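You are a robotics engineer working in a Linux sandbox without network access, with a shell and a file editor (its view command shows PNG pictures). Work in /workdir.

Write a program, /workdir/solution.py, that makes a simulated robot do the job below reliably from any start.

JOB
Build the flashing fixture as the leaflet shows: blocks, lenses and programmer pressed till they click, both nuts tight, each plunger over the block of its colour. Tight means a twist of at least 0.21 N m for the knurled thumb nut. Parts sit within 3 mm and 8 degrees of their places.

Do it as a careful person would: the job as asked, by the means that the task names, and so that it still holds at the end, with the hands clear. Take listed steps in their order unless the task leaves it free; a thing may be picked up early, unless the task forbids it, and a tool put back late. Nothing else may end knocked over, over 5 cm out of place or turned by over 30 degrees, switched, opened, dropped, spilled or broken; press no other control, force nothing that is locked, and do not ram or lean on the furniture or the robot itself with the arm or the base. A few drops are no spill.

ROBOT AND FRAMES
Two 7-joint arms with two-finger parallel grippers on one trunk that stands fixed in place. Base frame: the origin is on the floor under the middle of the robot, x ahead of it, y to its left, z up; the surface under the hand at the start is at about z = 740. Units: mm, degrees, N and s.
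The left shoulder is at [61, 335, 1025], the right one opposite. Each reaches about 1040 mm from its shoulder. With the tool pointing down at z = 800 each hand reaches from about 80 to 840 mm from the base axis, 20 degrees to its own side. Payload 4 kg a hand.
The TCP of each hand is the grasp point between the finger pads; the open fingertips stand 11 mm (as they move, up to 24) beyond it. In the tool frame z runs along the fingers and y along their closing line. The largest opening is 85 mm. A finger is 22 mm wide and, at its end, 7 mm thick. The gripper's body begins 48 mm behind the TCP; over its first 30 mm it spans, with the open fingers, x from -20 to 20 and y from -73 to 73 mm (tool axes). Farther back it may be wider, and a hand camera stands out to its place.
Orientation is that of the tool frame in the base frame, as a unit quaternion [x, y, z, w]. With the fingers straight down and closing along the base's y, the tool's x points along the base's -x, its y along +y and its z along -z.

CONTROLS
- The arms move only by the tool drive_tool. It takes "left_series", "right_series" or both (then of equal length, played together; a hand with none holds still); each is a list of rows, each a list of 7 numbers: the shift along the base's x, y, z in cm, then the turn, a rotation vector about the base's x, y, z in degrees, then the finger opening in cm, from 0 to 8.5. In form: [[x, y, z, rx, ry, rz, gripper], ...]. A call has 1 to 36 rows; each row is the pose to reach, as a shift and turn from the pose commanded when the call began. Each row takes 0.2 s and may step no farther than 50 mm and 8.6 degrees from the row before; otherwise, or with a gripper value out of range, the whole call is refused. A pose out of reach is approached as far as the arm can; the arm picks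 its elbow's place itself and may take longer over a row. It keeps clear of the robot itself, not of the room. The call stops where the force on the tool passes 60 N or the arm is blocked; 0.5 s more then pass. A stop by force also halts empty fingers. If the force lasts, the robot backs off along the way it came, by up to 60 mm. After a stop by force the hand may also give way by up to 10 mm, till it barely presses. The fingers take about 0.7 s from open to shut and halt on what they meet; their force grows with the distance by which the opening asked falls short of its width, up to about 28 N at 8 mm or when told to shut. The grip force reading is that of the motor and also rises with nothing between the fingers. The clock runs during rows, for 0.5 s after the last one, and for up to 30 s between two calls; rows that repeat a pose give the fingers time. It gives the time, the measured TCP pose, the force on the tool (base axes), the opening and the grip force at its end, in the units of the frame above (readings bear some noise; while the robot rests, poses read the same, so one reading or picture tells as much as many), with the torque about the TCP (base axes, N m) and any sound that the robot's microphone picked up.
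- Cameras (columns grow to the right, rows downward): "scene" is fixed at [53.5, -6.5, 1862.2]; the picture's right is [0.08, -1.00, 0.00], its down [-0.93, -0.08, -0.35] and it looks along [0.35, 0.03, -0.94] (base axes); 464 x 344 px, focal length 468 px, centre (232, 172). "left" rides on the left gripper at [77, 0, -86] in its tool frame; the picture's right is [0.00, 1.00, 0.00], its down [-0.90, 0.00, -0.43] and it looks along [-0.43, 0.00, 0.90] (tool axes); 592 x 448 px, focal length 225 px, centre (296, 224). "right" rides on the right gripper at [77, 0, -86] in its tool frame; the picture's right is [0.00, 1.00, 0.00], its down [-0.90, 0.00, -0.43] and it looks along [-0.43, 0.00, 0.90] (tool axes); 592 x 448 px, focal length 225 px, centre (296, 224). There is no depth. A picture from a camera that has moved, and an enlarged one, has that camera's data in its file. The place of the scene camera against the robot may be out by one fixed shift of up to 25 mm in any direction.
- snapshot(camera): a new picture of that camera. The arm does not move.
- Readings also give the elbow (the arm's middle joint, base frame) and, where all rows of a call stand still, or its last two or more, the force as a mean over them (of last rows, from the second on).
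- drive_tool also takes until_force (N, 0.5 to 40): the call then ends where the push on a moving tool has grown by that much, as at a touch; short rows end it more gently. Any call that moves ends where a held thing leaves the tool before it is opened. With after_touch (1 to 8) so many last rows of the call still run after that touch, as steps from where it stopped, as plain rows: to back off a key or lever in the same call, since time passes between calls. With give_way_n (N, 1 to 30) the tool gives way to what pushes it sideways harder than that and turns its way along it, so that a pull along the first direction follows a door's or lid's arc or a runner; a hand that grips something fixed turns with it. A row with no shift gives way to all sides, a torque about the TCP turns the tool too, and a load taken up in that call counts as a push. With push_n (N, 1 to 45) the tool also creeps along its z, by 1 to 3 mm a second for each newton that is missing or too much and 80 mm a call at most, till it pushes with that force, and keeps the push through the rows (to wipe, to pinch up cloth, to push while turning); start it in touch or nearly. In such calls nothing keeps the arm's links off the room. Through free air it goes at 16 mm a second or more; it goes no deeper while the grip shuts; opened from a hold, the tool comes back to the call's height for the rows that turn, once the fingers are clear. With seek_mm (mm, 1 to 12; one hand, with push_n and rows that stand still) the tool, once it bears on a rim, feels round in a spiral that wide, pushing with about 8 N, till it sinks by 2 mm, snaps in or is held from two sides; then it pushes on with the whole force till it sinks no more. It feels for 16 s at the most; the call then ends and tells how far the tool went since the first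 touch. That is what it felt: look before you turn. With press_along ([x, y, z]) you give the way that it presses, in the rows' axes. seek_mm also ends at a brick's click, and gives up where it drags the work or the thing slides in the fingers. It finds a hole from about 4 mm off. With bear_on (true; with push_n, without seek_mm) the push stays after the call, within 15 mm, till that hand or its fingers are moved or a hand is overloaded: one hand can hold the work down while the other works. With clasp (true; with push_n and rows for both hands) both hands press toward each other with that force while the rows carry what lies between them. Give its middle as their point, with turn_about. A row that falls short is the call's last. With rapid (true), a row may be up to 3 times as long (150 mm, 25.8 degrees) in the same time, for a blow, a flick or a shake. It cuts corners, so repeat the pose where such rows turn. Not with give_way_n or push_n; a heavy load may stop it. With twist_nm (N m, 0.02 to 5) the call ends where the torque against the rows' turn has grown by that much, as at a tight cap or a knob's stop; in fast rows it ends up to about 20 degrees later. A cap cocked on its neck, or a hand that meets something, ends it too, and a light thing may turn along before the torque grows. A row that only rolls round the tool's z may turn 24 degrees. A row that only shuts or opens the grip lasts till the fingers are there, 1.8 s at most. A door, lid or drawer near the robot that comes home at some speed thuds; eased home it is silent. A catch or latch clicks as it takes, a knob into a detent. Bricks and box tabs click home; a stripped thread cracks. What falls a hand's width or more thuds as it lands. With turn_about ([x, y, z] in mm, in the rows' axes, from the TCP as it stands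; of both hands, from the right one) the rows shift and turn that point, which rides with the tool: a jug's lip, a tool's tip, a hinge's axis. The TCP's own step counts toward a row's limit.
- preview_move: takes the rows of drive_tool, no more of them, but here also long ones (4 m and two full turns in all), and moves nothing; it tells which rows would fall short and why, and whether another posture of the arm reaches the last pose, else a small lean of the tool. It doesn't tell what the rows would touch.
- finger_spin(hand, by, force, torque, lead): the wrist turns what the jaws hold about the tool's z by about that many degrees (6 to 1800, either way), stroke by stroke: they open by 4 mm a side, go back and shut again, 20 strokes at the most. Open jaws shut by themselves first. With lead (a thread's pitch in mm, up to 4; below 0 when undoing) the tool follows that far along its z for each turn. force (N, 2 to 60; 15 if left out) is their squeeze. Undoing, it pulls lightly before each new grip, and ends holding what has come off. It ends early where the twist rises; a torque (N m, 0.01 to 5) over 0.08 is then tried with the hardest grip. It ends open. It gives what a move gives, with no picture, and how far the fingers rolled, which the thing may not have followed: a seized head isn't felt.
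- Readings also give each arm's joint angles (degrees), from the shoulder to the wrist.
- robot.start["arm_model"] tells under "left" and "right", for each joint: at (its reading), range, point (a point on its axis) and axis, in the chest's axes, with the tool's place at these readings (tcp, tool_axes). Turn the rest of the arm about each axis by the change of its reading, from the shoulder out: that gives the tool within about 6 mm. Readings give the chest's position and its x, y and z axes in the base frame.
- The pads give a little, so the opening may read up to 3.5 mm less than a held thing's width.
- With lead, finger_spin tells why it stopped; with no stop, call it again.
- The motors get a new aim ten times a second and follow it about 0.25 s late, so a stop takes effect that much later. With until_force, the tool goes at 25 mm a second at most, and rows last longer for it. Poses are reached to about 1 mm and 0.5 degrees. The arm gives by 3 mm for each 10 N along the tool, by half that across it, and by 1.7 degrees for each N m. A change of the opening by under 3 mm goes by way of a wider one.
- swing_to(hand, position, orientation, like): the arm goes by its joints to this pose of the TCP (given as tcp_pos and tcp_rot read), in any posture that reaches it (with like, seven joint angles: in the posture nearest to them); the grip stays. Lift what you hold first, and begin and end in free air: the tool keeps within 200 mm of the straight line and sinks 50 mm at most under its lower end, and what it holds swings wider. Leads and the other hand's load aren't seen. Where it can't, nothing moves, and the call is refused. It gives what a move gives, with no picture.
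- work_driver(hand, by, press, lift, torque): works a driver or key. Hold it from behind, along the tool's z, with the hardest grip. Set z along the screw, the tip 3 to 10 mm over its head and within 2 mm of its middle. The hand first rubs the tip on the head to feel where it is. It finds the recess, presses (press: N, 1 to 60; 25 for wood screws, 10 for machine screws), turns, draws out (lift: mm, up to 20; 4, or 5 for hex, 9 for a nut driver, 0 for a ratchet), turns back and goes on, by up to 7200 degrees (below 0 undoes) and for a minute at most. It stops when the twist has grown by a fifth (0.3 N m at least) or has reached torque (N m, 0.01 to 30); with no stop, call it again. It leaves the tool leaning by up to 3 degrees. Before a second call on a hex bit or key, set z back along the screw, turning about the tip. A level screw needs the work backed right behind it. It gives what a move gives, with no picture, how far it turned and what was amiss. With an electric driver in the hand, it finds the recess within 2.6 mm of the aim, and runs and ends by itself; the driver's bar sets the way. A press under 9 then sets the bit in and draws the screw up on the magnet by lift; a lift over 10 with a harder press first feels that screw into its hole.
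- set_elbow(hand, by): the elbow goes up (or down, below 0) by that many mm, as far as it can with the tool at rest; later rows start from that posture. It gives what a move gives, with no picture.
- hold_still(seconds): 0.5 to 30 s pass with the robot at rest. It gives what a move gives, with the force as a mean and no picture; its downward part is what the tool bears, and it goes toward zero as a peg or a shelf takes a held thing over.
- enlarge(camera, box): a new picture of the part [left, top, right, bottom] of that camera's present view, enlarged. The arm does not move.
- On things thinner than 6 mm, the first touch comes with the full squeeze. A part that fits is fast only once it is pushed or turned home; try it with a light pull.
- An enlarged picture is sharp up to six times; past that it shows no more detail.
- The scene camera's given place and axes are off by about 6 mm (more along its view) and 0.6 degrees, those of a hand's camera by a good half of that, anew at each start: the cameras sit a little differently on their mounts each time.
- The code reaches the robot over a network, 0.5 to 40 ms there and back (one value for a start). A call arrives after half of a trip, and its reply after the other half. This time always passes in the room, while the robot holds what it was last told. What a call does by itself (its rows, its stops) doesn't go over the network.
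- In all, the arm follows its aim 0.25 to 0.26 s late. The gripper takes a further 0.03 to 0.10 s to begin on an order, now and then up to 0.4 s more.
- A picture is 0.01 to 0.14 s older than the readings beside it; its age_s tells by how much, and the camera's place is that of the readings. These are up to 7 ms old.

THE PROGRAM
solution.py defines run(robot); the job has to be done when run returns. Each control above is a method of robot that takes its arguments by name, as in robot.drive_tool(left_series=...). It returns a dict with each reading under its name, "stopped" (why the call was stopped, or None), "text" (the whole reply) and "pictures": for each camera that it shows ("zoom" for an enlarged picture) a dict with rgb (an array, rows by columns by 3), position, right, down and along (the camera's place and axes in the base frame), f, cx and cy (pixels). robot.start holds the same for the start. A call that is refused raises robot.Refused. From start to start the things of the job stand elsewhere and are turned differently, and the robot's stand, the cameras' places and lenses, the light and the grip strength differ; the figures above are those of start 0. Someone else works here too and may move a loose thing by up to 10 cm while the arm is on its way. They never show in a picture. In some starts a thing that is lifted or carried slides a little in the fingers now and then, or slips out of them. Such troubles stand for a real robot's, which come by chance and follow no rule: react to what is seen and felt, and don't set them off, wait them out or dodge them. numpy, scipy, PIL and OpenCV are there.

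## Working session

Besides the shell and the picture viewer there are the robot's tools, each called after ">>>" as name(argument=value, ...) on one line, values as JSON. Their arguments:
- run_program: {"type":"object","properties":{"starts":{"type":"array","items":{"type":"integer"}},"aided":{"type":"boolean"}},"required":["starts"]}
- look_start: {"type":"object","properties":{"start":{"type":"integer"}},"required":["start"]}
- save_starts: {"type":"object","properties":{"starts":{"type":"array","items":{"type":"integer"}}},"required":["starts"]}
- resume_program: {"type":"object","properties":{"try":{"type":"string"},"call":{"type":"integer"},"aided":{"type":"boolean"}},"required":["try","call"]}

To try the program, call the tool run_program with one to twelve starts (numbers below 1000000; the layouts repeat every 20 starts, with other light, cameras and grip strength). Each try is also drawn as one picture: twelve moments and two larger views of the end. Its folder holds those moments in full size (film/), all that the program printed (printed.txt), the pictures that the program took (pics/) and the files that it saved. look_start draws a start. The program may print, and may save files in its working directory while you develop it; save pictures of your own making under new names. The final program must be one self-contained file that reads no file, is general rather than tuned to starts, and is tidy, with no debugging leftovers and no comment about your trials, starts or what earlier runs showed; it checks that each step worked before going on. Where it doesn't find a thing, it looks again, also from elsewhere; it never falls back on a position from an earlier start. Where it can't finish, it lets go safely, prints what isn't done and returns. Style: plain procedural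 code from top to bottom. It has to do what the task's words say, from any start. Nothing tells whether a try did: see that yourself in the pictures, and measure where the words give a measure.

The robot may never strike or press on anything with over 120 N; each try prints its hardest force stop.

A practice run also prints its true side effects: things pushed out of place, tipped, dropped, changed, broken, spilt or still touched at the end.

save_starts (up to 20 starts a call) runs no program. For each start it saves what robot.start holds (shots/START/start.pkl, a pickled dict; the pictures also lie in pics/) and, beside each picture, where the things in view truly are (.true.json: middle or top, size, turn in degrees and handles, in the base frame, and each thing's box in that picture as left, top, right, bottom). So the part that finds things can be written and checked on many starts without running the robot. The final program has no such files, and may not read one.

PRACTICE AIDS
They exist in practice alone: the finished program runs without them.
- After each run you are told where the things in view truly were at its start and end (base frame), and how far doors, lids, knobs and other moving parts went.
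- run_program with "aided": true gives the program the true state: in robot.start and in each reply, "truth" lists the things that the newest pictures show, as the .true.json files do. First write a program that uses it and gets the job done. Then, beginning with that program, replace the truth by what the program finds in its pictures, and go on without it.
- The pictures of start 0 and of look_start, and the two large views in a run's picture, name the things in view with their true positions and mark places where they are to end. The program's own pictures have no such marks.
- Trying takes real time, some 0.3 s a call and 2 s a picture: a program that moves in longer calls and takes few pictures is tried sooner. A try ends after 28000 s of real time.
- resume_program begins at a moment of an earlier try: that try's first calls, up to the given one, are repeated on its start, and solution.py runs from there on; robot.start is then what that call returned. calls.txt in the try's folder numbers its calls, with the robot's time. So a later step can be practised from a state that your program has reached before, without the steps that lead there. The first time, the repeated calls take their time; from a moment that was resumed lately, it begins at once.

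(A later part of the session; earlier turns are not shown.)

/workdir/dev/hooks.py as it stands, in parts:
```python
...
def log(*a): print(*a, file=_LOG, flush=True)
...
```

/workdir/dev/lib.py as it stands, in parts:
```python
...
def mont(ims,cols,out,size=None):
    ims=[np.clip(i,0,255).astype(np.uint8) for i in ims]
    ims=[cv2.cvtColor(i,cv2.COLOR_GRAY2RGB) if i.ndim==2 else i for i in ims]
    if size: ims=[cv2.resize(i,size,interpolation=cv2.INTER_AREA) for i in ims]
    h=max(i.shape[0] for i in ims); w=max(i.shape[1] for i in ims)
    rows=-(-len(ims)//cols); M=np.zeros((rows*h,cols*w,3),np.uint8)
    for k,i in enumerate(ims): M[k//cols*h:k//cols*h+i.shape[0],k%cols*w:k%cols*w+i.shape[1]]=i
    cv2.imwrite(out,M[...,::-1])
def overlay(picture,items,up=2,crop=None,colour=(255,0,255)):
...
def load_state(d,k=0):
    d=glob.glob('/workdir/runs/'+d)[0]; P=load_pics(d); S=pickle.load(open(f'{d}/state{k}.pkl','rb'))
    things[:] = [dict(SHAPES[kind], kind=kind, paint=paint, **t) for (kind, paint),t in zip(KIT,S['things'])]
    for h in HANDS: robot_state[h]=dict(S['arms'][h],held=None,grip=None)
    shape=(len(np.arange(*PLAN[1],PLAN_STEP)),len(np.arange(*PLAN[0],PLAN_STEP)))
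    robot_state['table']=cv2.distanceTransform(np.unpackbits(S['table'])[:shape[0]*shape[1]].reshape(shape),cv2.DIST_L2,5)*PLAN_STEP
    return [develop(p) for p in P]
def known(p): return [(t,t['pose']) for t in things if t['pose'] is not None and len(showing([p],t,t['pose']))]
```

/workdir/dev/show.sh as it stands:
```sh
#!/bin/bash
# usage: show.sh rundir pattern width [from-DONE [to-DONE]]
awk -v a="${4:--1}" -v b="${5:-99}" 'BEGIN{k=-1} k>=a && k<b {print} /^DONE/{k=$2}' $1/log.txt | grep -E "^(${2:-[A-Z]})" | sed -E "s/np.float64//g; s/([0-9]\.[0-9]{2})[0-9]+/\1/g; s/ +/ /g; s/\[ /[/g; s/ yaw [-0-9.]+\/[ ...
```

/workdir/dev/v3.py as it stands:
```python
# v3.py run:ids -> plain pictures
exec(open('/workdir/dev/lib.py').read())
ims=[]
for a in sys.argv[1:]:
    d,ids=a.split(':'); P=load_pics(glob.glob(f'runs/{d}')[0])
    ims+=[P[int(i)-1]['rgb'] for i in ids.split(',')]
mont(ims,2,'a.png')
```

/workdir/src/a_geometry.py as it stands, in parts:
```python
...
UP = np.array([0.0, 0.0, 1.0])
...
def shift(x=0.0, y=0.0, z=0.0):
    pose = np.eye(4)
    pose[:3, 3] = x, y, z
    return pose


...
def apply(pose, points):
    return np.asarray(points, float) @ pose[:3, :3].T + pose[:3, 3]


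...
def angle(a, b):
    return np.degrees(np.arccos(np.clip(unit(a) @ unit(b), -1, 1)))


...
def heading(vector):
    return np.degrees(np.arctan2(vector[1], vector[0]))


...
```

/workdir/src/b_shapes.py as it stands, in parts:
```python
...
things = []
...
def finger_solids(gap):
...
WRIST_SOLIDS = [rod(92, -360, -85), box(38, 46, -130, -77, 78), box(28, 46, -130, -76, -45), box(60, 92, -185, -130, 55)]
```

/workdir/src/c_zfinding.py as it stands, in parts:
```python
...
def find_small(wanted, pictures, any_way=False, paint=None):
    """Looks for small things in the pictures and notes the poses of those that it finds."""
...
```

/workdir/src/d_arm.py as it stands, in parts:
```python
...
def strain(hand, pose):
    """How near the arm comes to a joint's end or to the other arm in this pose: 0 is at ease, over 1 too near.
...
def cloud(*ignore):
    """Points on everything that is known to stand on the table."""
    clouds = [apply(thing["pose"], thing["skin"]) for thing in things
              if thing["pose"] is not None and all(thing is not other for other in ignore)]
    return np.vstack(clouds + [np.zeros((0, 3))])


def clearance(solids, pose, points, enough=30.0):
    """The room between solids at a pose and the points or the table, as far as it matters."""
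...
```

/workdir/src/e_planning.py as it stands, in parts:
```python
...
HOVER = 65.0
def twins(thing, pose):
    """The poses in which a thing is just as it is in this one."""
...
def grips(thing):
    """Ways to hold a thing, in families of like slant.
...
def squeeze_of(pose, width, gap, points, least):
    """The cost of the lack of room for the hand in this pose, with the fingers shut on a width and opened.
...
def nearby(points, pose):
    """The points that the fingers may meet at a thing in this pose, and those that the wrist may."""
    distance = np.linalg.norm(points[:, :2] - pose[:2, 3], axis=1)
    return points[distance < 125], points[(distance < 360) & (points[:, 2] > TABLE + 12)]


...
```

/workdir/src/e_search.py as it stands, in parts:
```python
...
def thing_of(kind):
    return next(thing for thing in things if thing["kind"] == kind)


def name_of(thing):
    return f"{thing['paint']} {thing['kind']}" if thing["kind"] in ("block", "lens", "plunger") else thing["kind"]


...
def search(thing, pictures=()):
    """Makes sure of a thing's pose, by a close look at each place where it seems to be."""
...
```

```bash
cd /workdir; for s in 304 311 315; do echo == $s; dev/show.sh runs/022_start$s "(INJECT|INSEAT|LOSE|SEARCH|INSPECT|NOPLAN|JOB|GRIP|HAND|SLID|PRESS|HOME|SEEK|ENTER|TRAVEL|SHORT|END)" 130 3 | head -48; done
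```

```text
== 304
JOB programmer click left 1.0 -1.5 [0. 0. 34.27 -0. -180. -0. ]
GRIP programmer [0.18 -0.14 0. -0.01 0. 0.03] 0.80
INJECT programmer D [573.25 198.28 784.38]
LOSE programmer [[573. 197. 799.]
INSEAT programmer 3 -0.01 [-0.14 -0.24 2.14 0.29 0.17 -1.31] None
INSPECT programmer 3 ((0.77), (89.84), None)
SEARCH programmer True
NOPLAN programmer
INSPECT programmer 3 ((0.79), (89.37), None)
SEARCH programmer True
NOPLAN programmer
INSPECT programmer 3 ((0.72), (91.44), None)
SEARCH programmer True
NOPLAN programmer
INSPECT programmer 3 ((0.79), (89.28), None)
SEARCH programmer True
NOPLAN programmer
== 311
JOB programmer rest right 4.9 0.0 [-12.61 0. 46.59 0. 156. 0. ]
GRIP programmer [0.27 -0.02 0.12 -0. -0. 0. ] 0.87
INJECT programmer A [806.64 -267.93 805.06]
LOSE programmer [[807. -268. 820.]] None
INSPECT programmer 3 ((0.79), (0.00), None)
SEARCH programmer True
NOPLAN programmer
INSPECT programmer 3 ((0.80), (0.00), None)
SEARCH programmer True
NOPLAN programmer
INSPECT programmer 3 ((0.79), (0.00), None)
SEARCH programmer True
NOPLAN programmer
INSPECT programmer 3 ((0.82), (0.00), None)
SEARCH programmer True
NOPLAN programmer
== 315
JOB programmer click right 1.0 -1.5 [0. 0. 34.27 -0. -180. -0. ]
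GRIP programmer [-0.17 0.04 -0.01 -0. -0. -0. ] 0.84
INJECT programmer A [334.87 161.71 806.21]
LOSE programmer [[335. 162. 820.]] None
SEARCH programmer False
SEARCH programmer False
NOPLAN programmer
SEARCH programmer False
NOPLAN programmer
SEARCH programmer False
NOPLAN programmer
SEARCH programmer False
NOPLAN programmer
```

```bash
cd /workdir && echo 306; dev/show.sh runs/022_start306 "[A-Z]" 150 8 | head -30; echo 313; dev/show.sh runs/022_start313 "(INJECT|INSEAT|LOSE|SEARCH|INSPECT|NOPLAN|JOB|DONE)" 150 9 | head -40
```

```text
306
JOB plate slide left 1.8 0.0 [0. 0. 19.5 -0. -180. -0. ]
PICK plate [0.04 -0.11 -0.02 0. -0. 0.03] 0.99 T[0.4 0.5 -0.1]
GRIP plate [0.42 -0.03 0.01 -0. 0. 0.06] 0.97
INJECT plate B [538.03 179.9 869.41]
LOSE plate [[538. 180. 874.]
INSEAT plate 3 0.57 [-0.67 0.1 35.6 3.63 2.2 0.26] T[-0.8 -0. -1.4] tilt 4.3/7
INSPECT plate 3 False
INSPECT plate 3 False
INSPECT plate 3 False
INSPECT plate 3 False
INSPECT plate 3 False
INSPECT plate 3 False
INSPECT plate 3 False
INSPECT plate 3 False
SEARCH plate False
INSPECT plate 3 False
INSPECT plate 3 False
INSPECT plate 3 False
SEARCH plate False
NOPLAN plate
INSPECT plate 3 False
INSPECT plate 3 False
INSPECT plate 3 False
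SEARCH plate False
NOPLAN plate
INSPECT plate 3 False
INSPECT plate 3 False
INSPECT plate 3 False
SEARCH plate False
NOPLAN plate
313
JOB ring slide right 1.7 0.0 [0. 0. 30.12 -0. -180. -0. ]
INJECT ring D [412.92 152.5 801.58]
LOSE ring [[413. 153. 809.]
INSEAT ring 3 0.00 [0.22 -0.22 9.36 0.01 0.12 0. ] T[40.2 3.3 14.7] tilt 0.1/52
INSPECT ring 3 False
INSPECT ring 3 False
INSPECT ring 3 False
INSPECT ring 3 False
INSPECT ring 3 False
INSPECT ring 3 False
INSPECT ring 3 ((0.44), (90.08), 'T[-134.5 36.9 -19.9] tilt 90.1/52')
INSPECT ring 3 False
INSPECT ring 3 False
INSPECT ring 3 ((0.48), (90.86), 'T[243.4 93.2 -19.9] tilt 90.9/52')
INSPECT ring 3 ((0.52), (89.97), 'T[245.1 99.1 -19.9] tilt 90.0/52')
INSPECT ring 3 False
INSPECT ring 3 False
SEARCH ring True
JOB ring slide left 1.8 0.0 [0. 0. 30.12 -0. -180. -0. ]
DONE 10 call 572 clock 1048.1 MB 336
JOB ring slide left 1.7 0.0 [0. 0. 30.12 -0. -180. -0. ]
DONE 11 call 592 clock 1075.8 MB 336
JOB ring rest left 8.3 0.0 [-2.5 0. 15.12 0. 90. 0. ]
LOSE ring [[645. 237. 764.]] T[204.9 95.2 -16.9]
INSPECT ring 3 ((0.55), (0.00), 'T[-0.3 -0.3 -0.9]')
INSPECT ring 3 False
INSPECT ring 3 ((0.48), (87.21), 'T[211.6 118.8 -24.9] tilt 87.2/0')
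INSPECT ring 3 ((0.81), (0.00), 'T[-0.6 -0.6 -0.8]')
SEARCH ring True
NOPLAN ring
INSPECT ring 3 ((0.53), (0.00), 'T[-0.8 -0.2 -0.9]')
INSPECT ring 3 ((0.70), (0.00), 'T[-0.4 -0.2 -0.9]')
SEARCH ring True
NOPLAN ring
INSPECT ring 3 ((0.58), (8.04e-05), 'T[-0.4 -0.7 -0.9]')
INSPECT ring 3 ((0.65), (0.00), 'T[-0.5 -0.3 -0.9]')
SEARCH ring True
NOPLAN ring
INSPECT ring 3 ((0.57), (0.00), 'T[-0.3 -0.6 -0.9]')
INSPECT ring 3 ((0.72), (0.00), 'T[-0.8 -0.7 -0.9]')
```

```bash
cd /workdir && export OMP_NUM_THREADS=1 OPENBLAS_NUM_THREADS=1 && for s in 304 311 315 306; do grep -E -B8 "^(INSPECT|INSEAT|SEARCH)" runs/022_start$s/log.txt | grep -E "pic |^INSP|^INSEAT|^SEARCH" | cut -c1-22 | head -12 | tr '\n' ';'; echo; done; grep -A14 "^INJECT programmer" runs/022_start315/log.txt | cut -c1-250; tail -5 runs/022_start315/log.txt | cut -c1-250
```

```text
  pic 38 (call 146);  pic 39 (call 149);  pic 40 (call 152);INSEAT programmer 3 -0;  pic 41 (call 155);  pic 42 (call 158);  pic 43 (call 161);  pic 44 (call 164);INSPECT programmer 3 (;SEARCH programmer True;  pic 45 (call 167);  pic 46 (call 170);
  pic 28 (call 104);  pic 29 (call 107);  pic 30 (call 110);  pic 31 (call 113);INSPECT yellow block 3;SEARCH yellow block Tr;  pic 44 (call 167);  pic 45 (call 170);  pic 46 (call 173);  pic 47 (call 177);INSPECT programmer 3 (;SEARCH programmer True;
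  pic 28 (call 107);  pic 29 (call 110);  pic 30 (call 113);INSEAT yellow block 3 ;  pic 31 (call 116);  pic 32 (call 119);  pic 33 (call 122);  pic 34 (call 125);INSPECT yellow block 3;SEARCH yellow block Tr;  pic 38 (call 146);  pic 39 (call 149);
  pic 22 (call 78);  pic 23 (call 81);  pic 24 (call 84);  pic 25 (call 87);INSPECT red block 3 (n;SEARCH red block True;  pic 43 (call 160);  pic 44 (call 163);  pic 45 (call 166);  pic 46 (call 169);INSPECT programmer 3 (;SEARCH programmer True;
INJECT programmer A [334.87 161.71 806.21]
  #226 449.1 [771] drive {'right_series': 2} [334.6, 161.5, 839.5] F[-0.4, -0.7, -0.3] T-0.01 g22.8/0.1 j[72, 46, 20, 78, -17, 58, -29] heard: thud
  #228 451.7 [774] drive {'right_series': 2} [334.6, 161.5, 839.6] F[-0.8, 0.1, -0.4] T-0.02 g0.0/22.1 j[72, 46, 20, 78, -17, 58, -29]
LOSE programmer [[335. 162. 820.]] None
  #229 452.8 [775] drive {'right_series': 2} [334.6, 161.6, 839.6] F[-0.8, -0.3, 1.3] T0.03 g20.5/0.2 j[72, 46, 20, 78, -17, 58, -29]
  #230 453.9 [776] drive {'right_series': 3} [334.8, 161.6, 891.2] F[-0.1, 0.8, 0.1] T0.02 g20.5/0.0 j[72, 42, 21, 75, -15, 65, -30]
  #231 456.1 [779] drive {'right_series': 8} [271.4, 118.1, 1004.2] F[-0.4, 0.1, -0.1] T-0.04 g20.5/0.1 j[77, 28, 20, 79, -9, 75, -22]
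  pic 59 (call 233)
  #234 464.2 [791] drive {'right_series': 31} [319.9, -718.7, 1076.0] F[0.0, 0.7, 0.8] T0.03 g20.5/0.0 j[-20, 30, 63, 75, -26, 90, 24]
  #235 467.0 [794] drive {'left_series': 11} [327.9, 535.1, 1099.9] F[0.3, 0.5, 0.7] T-0.05 g30.8/0.1 j[-34, 15, 3, 81, 1, 100, 33]
  pic 60 (call 237)
  #238 471.2 [801] drive {'left_series': 13} [332.5, 146.8, 1100.4] F[-0.9, 0.4, 0.0] T0.0 g30.8/0.0 j[15, 16, -24, 82, 3, 100, -34]
  pic 61 (call 240)
  #241 474.4 [805] drive {'left_series': 8} [503.7, 194.1, 1095.4] F[0.7, 0.0, -0.1] T-0.02 g30.8/0.0 j[4, 22, -21, 71, 8, 88, -22]
  pic 62 (call 243)
SEARCH programmer False
NOPLAN programmer
  #425 745.5 [1238] drive {'right_series': 19} [321.1, -722.0, 1075.5] F[0.9, 0.2, 0.3] T0.02 g20.5/0.1 j[-39, 23, 27, 74, -10, 85, 9]
  #426 746.3 [1239] drive {'left_series': 1} [321.6, 721.6, 1075.4] F[0.3, -0.4, 0.1] T-0.02 g30.8/0.0 j[-51, 22, 8, 74, -3, 85, 3]
  #427 747.0 [1240] drive {'right_series': 1} [321.1, -722.0, 1075.5] F[-0.5, -0.2, 0.7] T0.02 g20.5/0.0 j[-39, 23, 27, 74, -10, 85, 9]
```

```bash
cd /workdir && export OMP_NUM_THREADS=1 OPENBLAS_NUM_THREADS=1 && grep -A30 "^INJECT plate" runs/022_start306/log.txt | grep "pic " | head -3;  grep -A50 "^INJECT ring" runs/022_start313/log.txt | grep -E "pic |^INS" | cut -c1-20| head -14 | tr '\n' ';'; a=$(grep -A30 "^INJECT plate" runs/022_start306/log.txt | grep "pic " | head -3 | awk '{print $2}' | tail -2 | tr '\n' ',' | sed 's/,$//'); b=$(grep -A50 "^INJECT ring" runs/022_start313/log.txt | grep "pic " | head -4 | tail -1| awk '{print $2}'); sed -i 's/mont(ims,2,/mont(ims,3,/' dev/v3.py; python3 dev/v3.py 022_start304:42 022_start311:45 022_start315:59 022_start306:$a 022_start313:$b
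```

```text
  pic 74 (call 287)
  pic 75 (call 290)
  pic 76 (call 293)
  pic 101 (call 378);  pic 102 (call 381);  pic 103 (call 384);INSEAT ring 3 0.0041;  pic 104 (call 387);  pic 105 (call 390);  pic 106 (call 393);  pic 107 (call 396);INSPECT ring 3 False;  pic 108 (call 400);  pic 109 (call 403);  pic 110 (call 406);INSPECT ring 3 False;  pic 111 (call 409);
```

View /workdir/a.png

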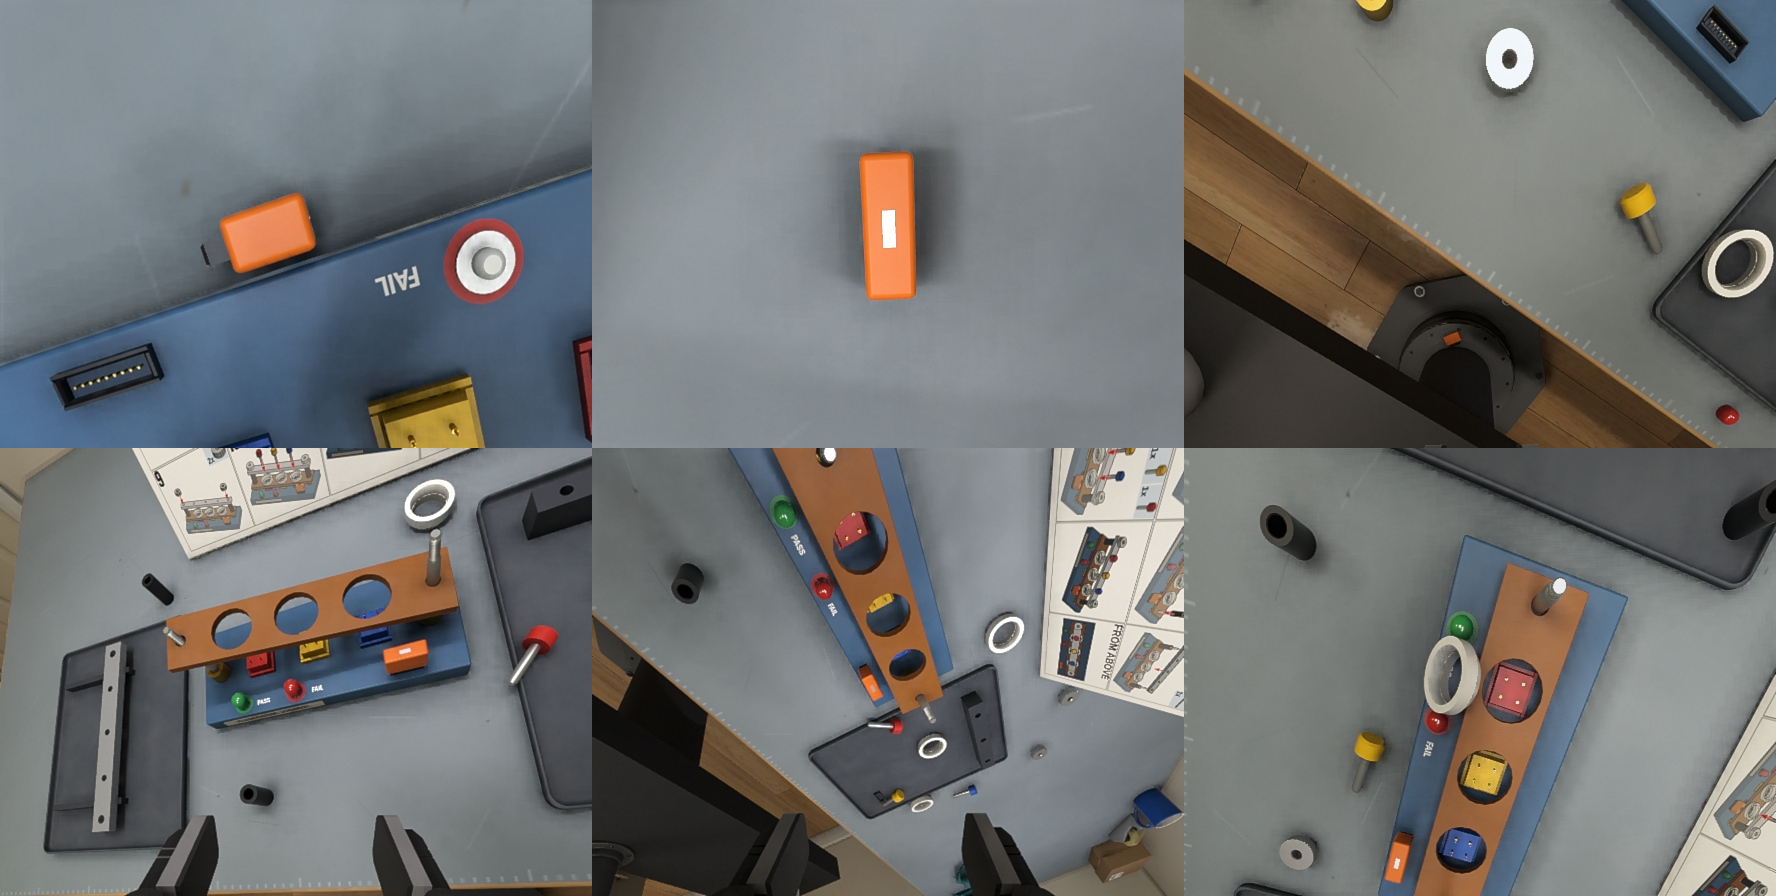

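```bash
cd /workdir && cat > /tmp/t.py <<'E'
import glob,re
for d in sorted(glob.glob('/workdir/runs/01[589]*')+glob.glob('/workdir/runs/02*')):
    try: L=open(d+'/log.txt').read().split('\n')
    except: continue
    held=None; inj=False; done=sum(l.startswith('DONE') for l in L); out=[]
    for i,l in enumerate(L):
        if l.startswith('GRIP'): held=i; inj=False
        if l.startswith(('END','JOB','INSPECT')): held=None
        if l.startswith('INJECT'): inj=True
        if l.startswith('LOSE') and held is not None and not inj:
            calls=[x for x in L[held:i] if x.startswith('  #')]
            g=[re.search(r' g([\d.]+)/',x) for x in calls]; g=[float(x.group(1)) for x in g if x]
            if len(g)>0 and (min(g)<max(g)-3 or len(g)==1):
                ts=[(x.split()[1],re.search(r'\} (\[[^\]]*\])',x).group(1)) for x in calls]
                out.append(f"   {l[:40]} n={len(calls)} {ts[0]} -> {ts[-1]} gaps {g[0]}..{g[-1]}")
            held=None
    if out: print(d[-12:],done); print('\n'.join(out[:3]))
E
python3 /tmp/t.py | cut -c1-190; dev/show.sh runs/022_start313 "[A-Z]" 150 11 | head -12
```

```text
019_start113 21
   LOSE nut [[304. -45. 812.]] T[ 0.6 -3.2  n=1 ('806.4', '[303.2, -45.1, 831.4]') -> ('806.4', '[303.2, -45.1, 831.4]') gaps 0.0..0.0
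020_start119 1
   LOSE red block [[ 439.   93.  783.] n=5 ('165.8', '[318.5, -442.8, 840.5]') -> ('179.1', '[439.0, 97.2, 805.4]') gaps 23.9..18.8
020_start132 2
   LOSE yellow block [[436. 116. 796.] n=2 ('188.4', '[229.2, -72.3, 838.6]') -> ('193.5', '[434.8, 116.5, 818.7]') gaps 24.2..14.2
020_start136 21
   LOSE bar [[518. 488. 827.]] T[-0.6  2.3  n=1 ('585.8', '[517.8, 488.3, 843.7]') -> ('585.8', '[517.8, 488.3, 843.7]') gaps 0.0..0.0
021_start209 21
   LOSE plate [[490. 548. 826.]] T[-0.5  0. n=1 ('632.2', '[489.2, 548.5, 841.3]') -> ('632.2', '[489.2, 548.5, 841.3]') gaps 47.0..47.0
021_start217 21
   LOSE plate [[456. 388. 859.]] T[ -1.4  - n=2 ('508.3', '[454.5, 387.2, 841.6]') -> ('509.5', '[455.7, 388.0, 875.6]') gaps 54.2..0.1
022_start302 21
   LOSE nut [[ 616. -397.  813.]] T[ 5.4  3 n=1 ('800.1', '[617.0, -397.2, 831.5]') -> ('800.1', '[617.0, -397.2, 831.5]') gaps 0.0..0.0
JOB ring rest left 8.3 0.0 [-2.5 0. 15.12 0. 90. 0. ]
PICK ring [13.31 10.06 -0.01 -0.01 -0.04 -0.72] 0.38 T[218.4 105.1 -24.9] tilt 89.9/0
LOSE ring [[645. 237. 764.]] T[204.9 95.2 -16.9]
INSPECT ring 3 ((0.55), (0.00), 'T[-0.3 -0.3 -0.9]')
INSPECT ring 3 False
INSPECT ring 3 ((0.48), (87.21), 'T[211.6 118.8 -24.9] tilt 87.2/0')
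INSPECT ring 3 ((0.81), (0.00), 'T[-0.6 -0.6 -0.8]')
SEARCH ring True
NOPLAN ring
INSPECT ring 3 ((0.53), (0.00), 'T[-0.8 -0.2 -0.9]')
INSPECT ring 3 ((0.70), (0.00), 'T[-0.4 -0.2 -0.9]')
SEARCH ring True
```

```bash
cd /workdir && export OMP_NUM_THREADS=1 OPENBLAS_NUM_THREADS=1 && cat > dev/p11.py <<'E'
exec(open('/workdir/dev/lib.py').read())
P=load_state('022_start311',3); ps=P[44:47]; t=thing_of('programmer'); t['pose']=None
find_small([t],ps,True,'orange'); g=t['pose']; print(g[:3,3],heading(g[:3,0]))
pts=nearby(cloud(t),g)
for fam in grips(t):
    c,grip,w=fam[0]
    r=[(round(strain('right',p@inverse(grip)),2),round(strain('right',shift(z=HOVER)@p@inverse(grip)),2),round(squeeze_of(p@inverse(grip),w,w+16,pts,.1),1)) for p in twins(t,g)]
    if angle(grip[:3,2],-UP)<62: print(w,round(angle(grip[:3,2],-UP)),np.array(r).tolist())
E
python3 dev/p11.py
```

```text
[ 806.13 -267.52  740.05] 7.293934569552463
14 0 [[9.0, 9.0, inf], [9.0, 9.0, inf]]
14 12 [[1.24, 1.24, inf], [9.0, 9.0, inf]]
14 12 [[9.0, 9.0, inf], [0.56, 0.63, inf]]
14 24 [[1.21, 1.22, inf], [9.0, 9.0, inf]]
14 24 [[9.0, 9.0, inf], [0.0, 0.03, inf]]
14 35 [[1.15, 1.13, inf], [9.0, 9.0, inf]]
14 35 [[9.0, 9.0, inf], [1.15, 0.76, inf]]
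14 45 [[3.75, 3.39, 1.3], [9.0, 9.0, inf]]
14 45 [[9.0, 9.0, inf], [3.75, 3.39, 1.3]]
14 55 [[3.91, 3.87, inf], [9.0, 9.0, inf]]
14 55 [[9.0, 9.0, inf], [3.91, 3.87, 0.5]]
36 0 [[9.0, 9.0, inf], [9.0, 9.0, inf]]
36 12 [[9.0, 9.0, 0.0], [9.0, 9.0, inf]]
36 12 [[9.0, 9.0, inf], [9.0, 9.0, inf]]
36 24 [[9.0, 9.0, 0.0], [9.0, 9.0, inf]]
36 24 [[9.0, 9.0, inf], [9.0, 9.0, 1.7]]
36 35 [[9.0, 9.0, 0.0], [9.0, 9.0, inf]]
36 35 [[9.0, 9.0, inf], [9.0, 9.0, 0.0]]
36 45 [[9.0, 9.0, 0.0], [9.0, 9.0, inf]]
36 45 [[9.0, 9.0, inf], [9.0, 9.0, 0.0]]
36 55 [[9.0, 9.0, inf], [9.0, 9.0, inf]]
36 55 [[9.0, 9.0, inf], [9.0, 9.0, 0.0]]
```

```bash
cd /workdir && export OMP_NUM_THREADS=1 OPENBLAS_NUM_THREADS=1 && cat >> dev/p11.py <<'E'
print(sorted((round(np.linalg.norm(apply(o['pose'],o['skin'])[:,:2]-g[:2,3],axis=1).min()),name_of(o)) for o in things if o is not t and o['pose'] is not None)[:3])
print(things[3]['pose'], things[3]['score'])
for fam in grips(t)[3:5]:
  c,grip,w=fam[0]
  for p in twins(t,g):
    T=p@inverse(grip); print(round(strain('right',T),2),clearance(finger_solids(w)+finger_solids(w+16)[1:],T,pts[0]),clearance(WRIST_SOLIDS,T,pts[1]))
mont([overlay(p,known(p),1) for p in (P[9],P[10],P[11])],3,'a.png')
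E
python3 dev/p11.py | tail -11; grep -B3 -A3 "JOB programmer" runs/022_start311/log.txt | cut -c1-200; dev/show.sh runs/019_start111 "[A-Z]" 150 3 4 | head -8
```

```text
36 55 [[9.0, 9.0, inf], [9.0, 9.0, inf]]
36 55 [[9.0, 9.0, inf], [9.0, 9.0, 0.0]]
[(57, 'leaflet'), (144, 'rack tray'), (177, 'green lens')]
[[  1.    -0.01   0.   826.57]
 [  0.01   1.    -0.     0.06]
 [ -0.     0.     1.   740.07]
 [  0.     0.     0.     1.  ]] 0.6350783492912901
1.21 -6.6273539666077 24.380345647848326
9.0 -19.145561612779943 -3.2273237080689796
9.0 -19.145561612779943 -1.4153235830728121
0.0 -6.627353966607757 19.309362963963164
  pic 41 (call 151)
END blue block [ 0.34 -0.08  0.25] [0.96 0.96 0.96] None
DONE 3 call 151 clock 268.5 MB 298
JOB programmer rest right 4.9 0.0 [-12.61   0.    46.59   0.   156.     0.  ]
  #152 279.8 [506] drive {'right_series': 20} [798.6, -272.2, 854.2] F[-0.3, -0.2, 0.1] T-0.01 g24.0/0.1 j[15, 54, 24, 65, -32, 43, 23]
  pic 42 (call 154)
PICK programmer [-0.42 -0.39 -0.01  0.   -0.    0.46] 0.8913034824376675 None
JOB programmer click right 2.5 -1.5 [-3.33 0. 33.92 0. 168. 0. ]
PICK programmer [0.28 0.05 -0. 0. -0. 0.58] 0.98 None
GRIP programmer [0.32 -0.25 0.07 0. 0. -0. ] 0.86
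HAND programmer [0. 0.13 -0.1 ] 0.87 None
HOST [0.55 -0.2 0.02] (0.74, (0.25)) T[0.1 0.2 -0.1]
ENTER [-0.01 0.12 -0.4 0.03 -0.18 -0.1 ]
PRESS 12 -0.89 snap
HOME True [-0.01 -0.08 -0.9 0.15 0.04 -0.11] [1.3 -4.2 1.6]
```

View /workdir/a.png

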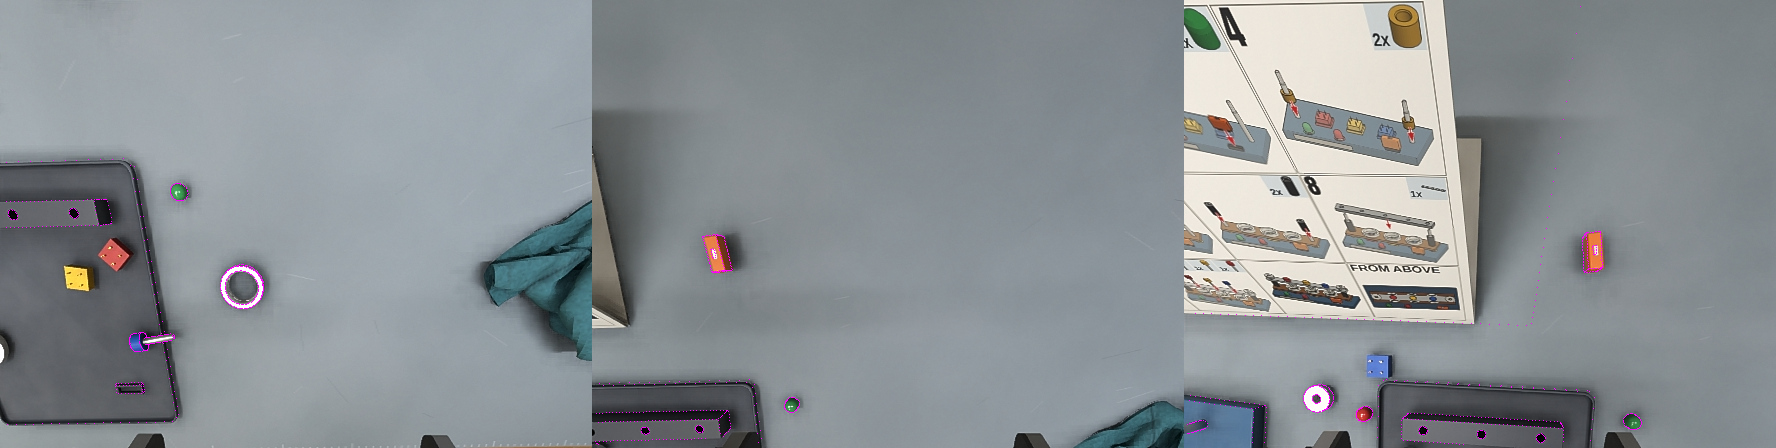

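```bash
cd /workdir; ls; ls dev; wc -l src/*; cat build.py
```

```text
a.png
b.png
build.py
dev
log.txt
m.py
pics
runs
shots
solution.py
src
start0
all.pkl
all_old.pkl
cal.pkl
cal0.py
cal1.py
cal2.py
calls.sh
dims.py
drop.py
e1.py
e10.py
e2.py
e3.py
e4.py
e5.py
e6.py
e7.py
e8.py
e9.py
h2.py
h3.py
h4.py
hooks.py
joints.py
large.pkl
last_solution.py
lib.py
lint.py
m1.py
meas.py
p1.py
p10.py
p11.py
p2.py
p3.py
p4.py
p5.py
p6.py
p7.py
p8.py
p9.py
probe.py
refine.py
show.sh
src_old1
src_old2
src_old3
src_old4
sub.py
t_1.py
t_2.py
t_close.py
t_survey.py
v1.py
v2.py
v3.py
x0.py
   142 src/a_geometry.py
   162 src/b_shapes.py
   152 src/c_vision.py
   384 src/c_zfinding.py
   377 src/d_arm.py
   199 src/e_planning.py
   164 src/e_search.py
   561 src/f_work.py
  2141 total
import sys,glob,re
src=''.join(open(f).read() for f in sorted(glob.glob('src/*.py')))
if 'final' in sys.argv:
    src=''.join(l for l in src.splitlines(True) if not l.rstrip().endswith('#DEV'))
else:
    src+=open('dev/hooks.py').read()
    for f in sys.argv[1:]: src+='\n'+open(f).read()
open('solution.py','w').write(src)
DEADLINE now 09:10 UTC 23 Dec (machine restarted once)
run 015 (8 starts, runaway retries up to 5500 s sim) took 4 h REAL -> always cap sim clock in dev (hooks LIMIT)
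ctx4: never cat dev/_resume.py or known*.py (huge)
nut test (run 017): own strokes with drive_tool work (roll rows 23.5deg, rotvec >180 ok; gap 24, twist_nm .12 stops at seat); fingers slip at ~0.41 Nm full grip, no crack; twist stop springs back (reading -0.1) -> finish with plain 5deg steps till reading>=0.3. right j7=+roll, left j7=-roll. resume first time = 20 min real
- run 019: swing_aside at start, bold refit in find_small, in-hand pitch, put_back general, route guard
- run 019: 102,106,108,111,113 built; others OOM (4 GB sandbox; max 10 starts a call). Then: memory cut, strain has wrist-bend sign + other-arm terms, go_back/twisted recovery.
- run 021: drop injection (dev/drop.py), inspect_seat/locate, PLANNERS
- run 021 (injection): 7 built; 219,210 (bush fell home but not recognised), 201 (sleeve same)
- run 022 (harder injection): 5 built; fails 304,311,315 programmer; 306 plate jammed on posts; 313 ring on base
```

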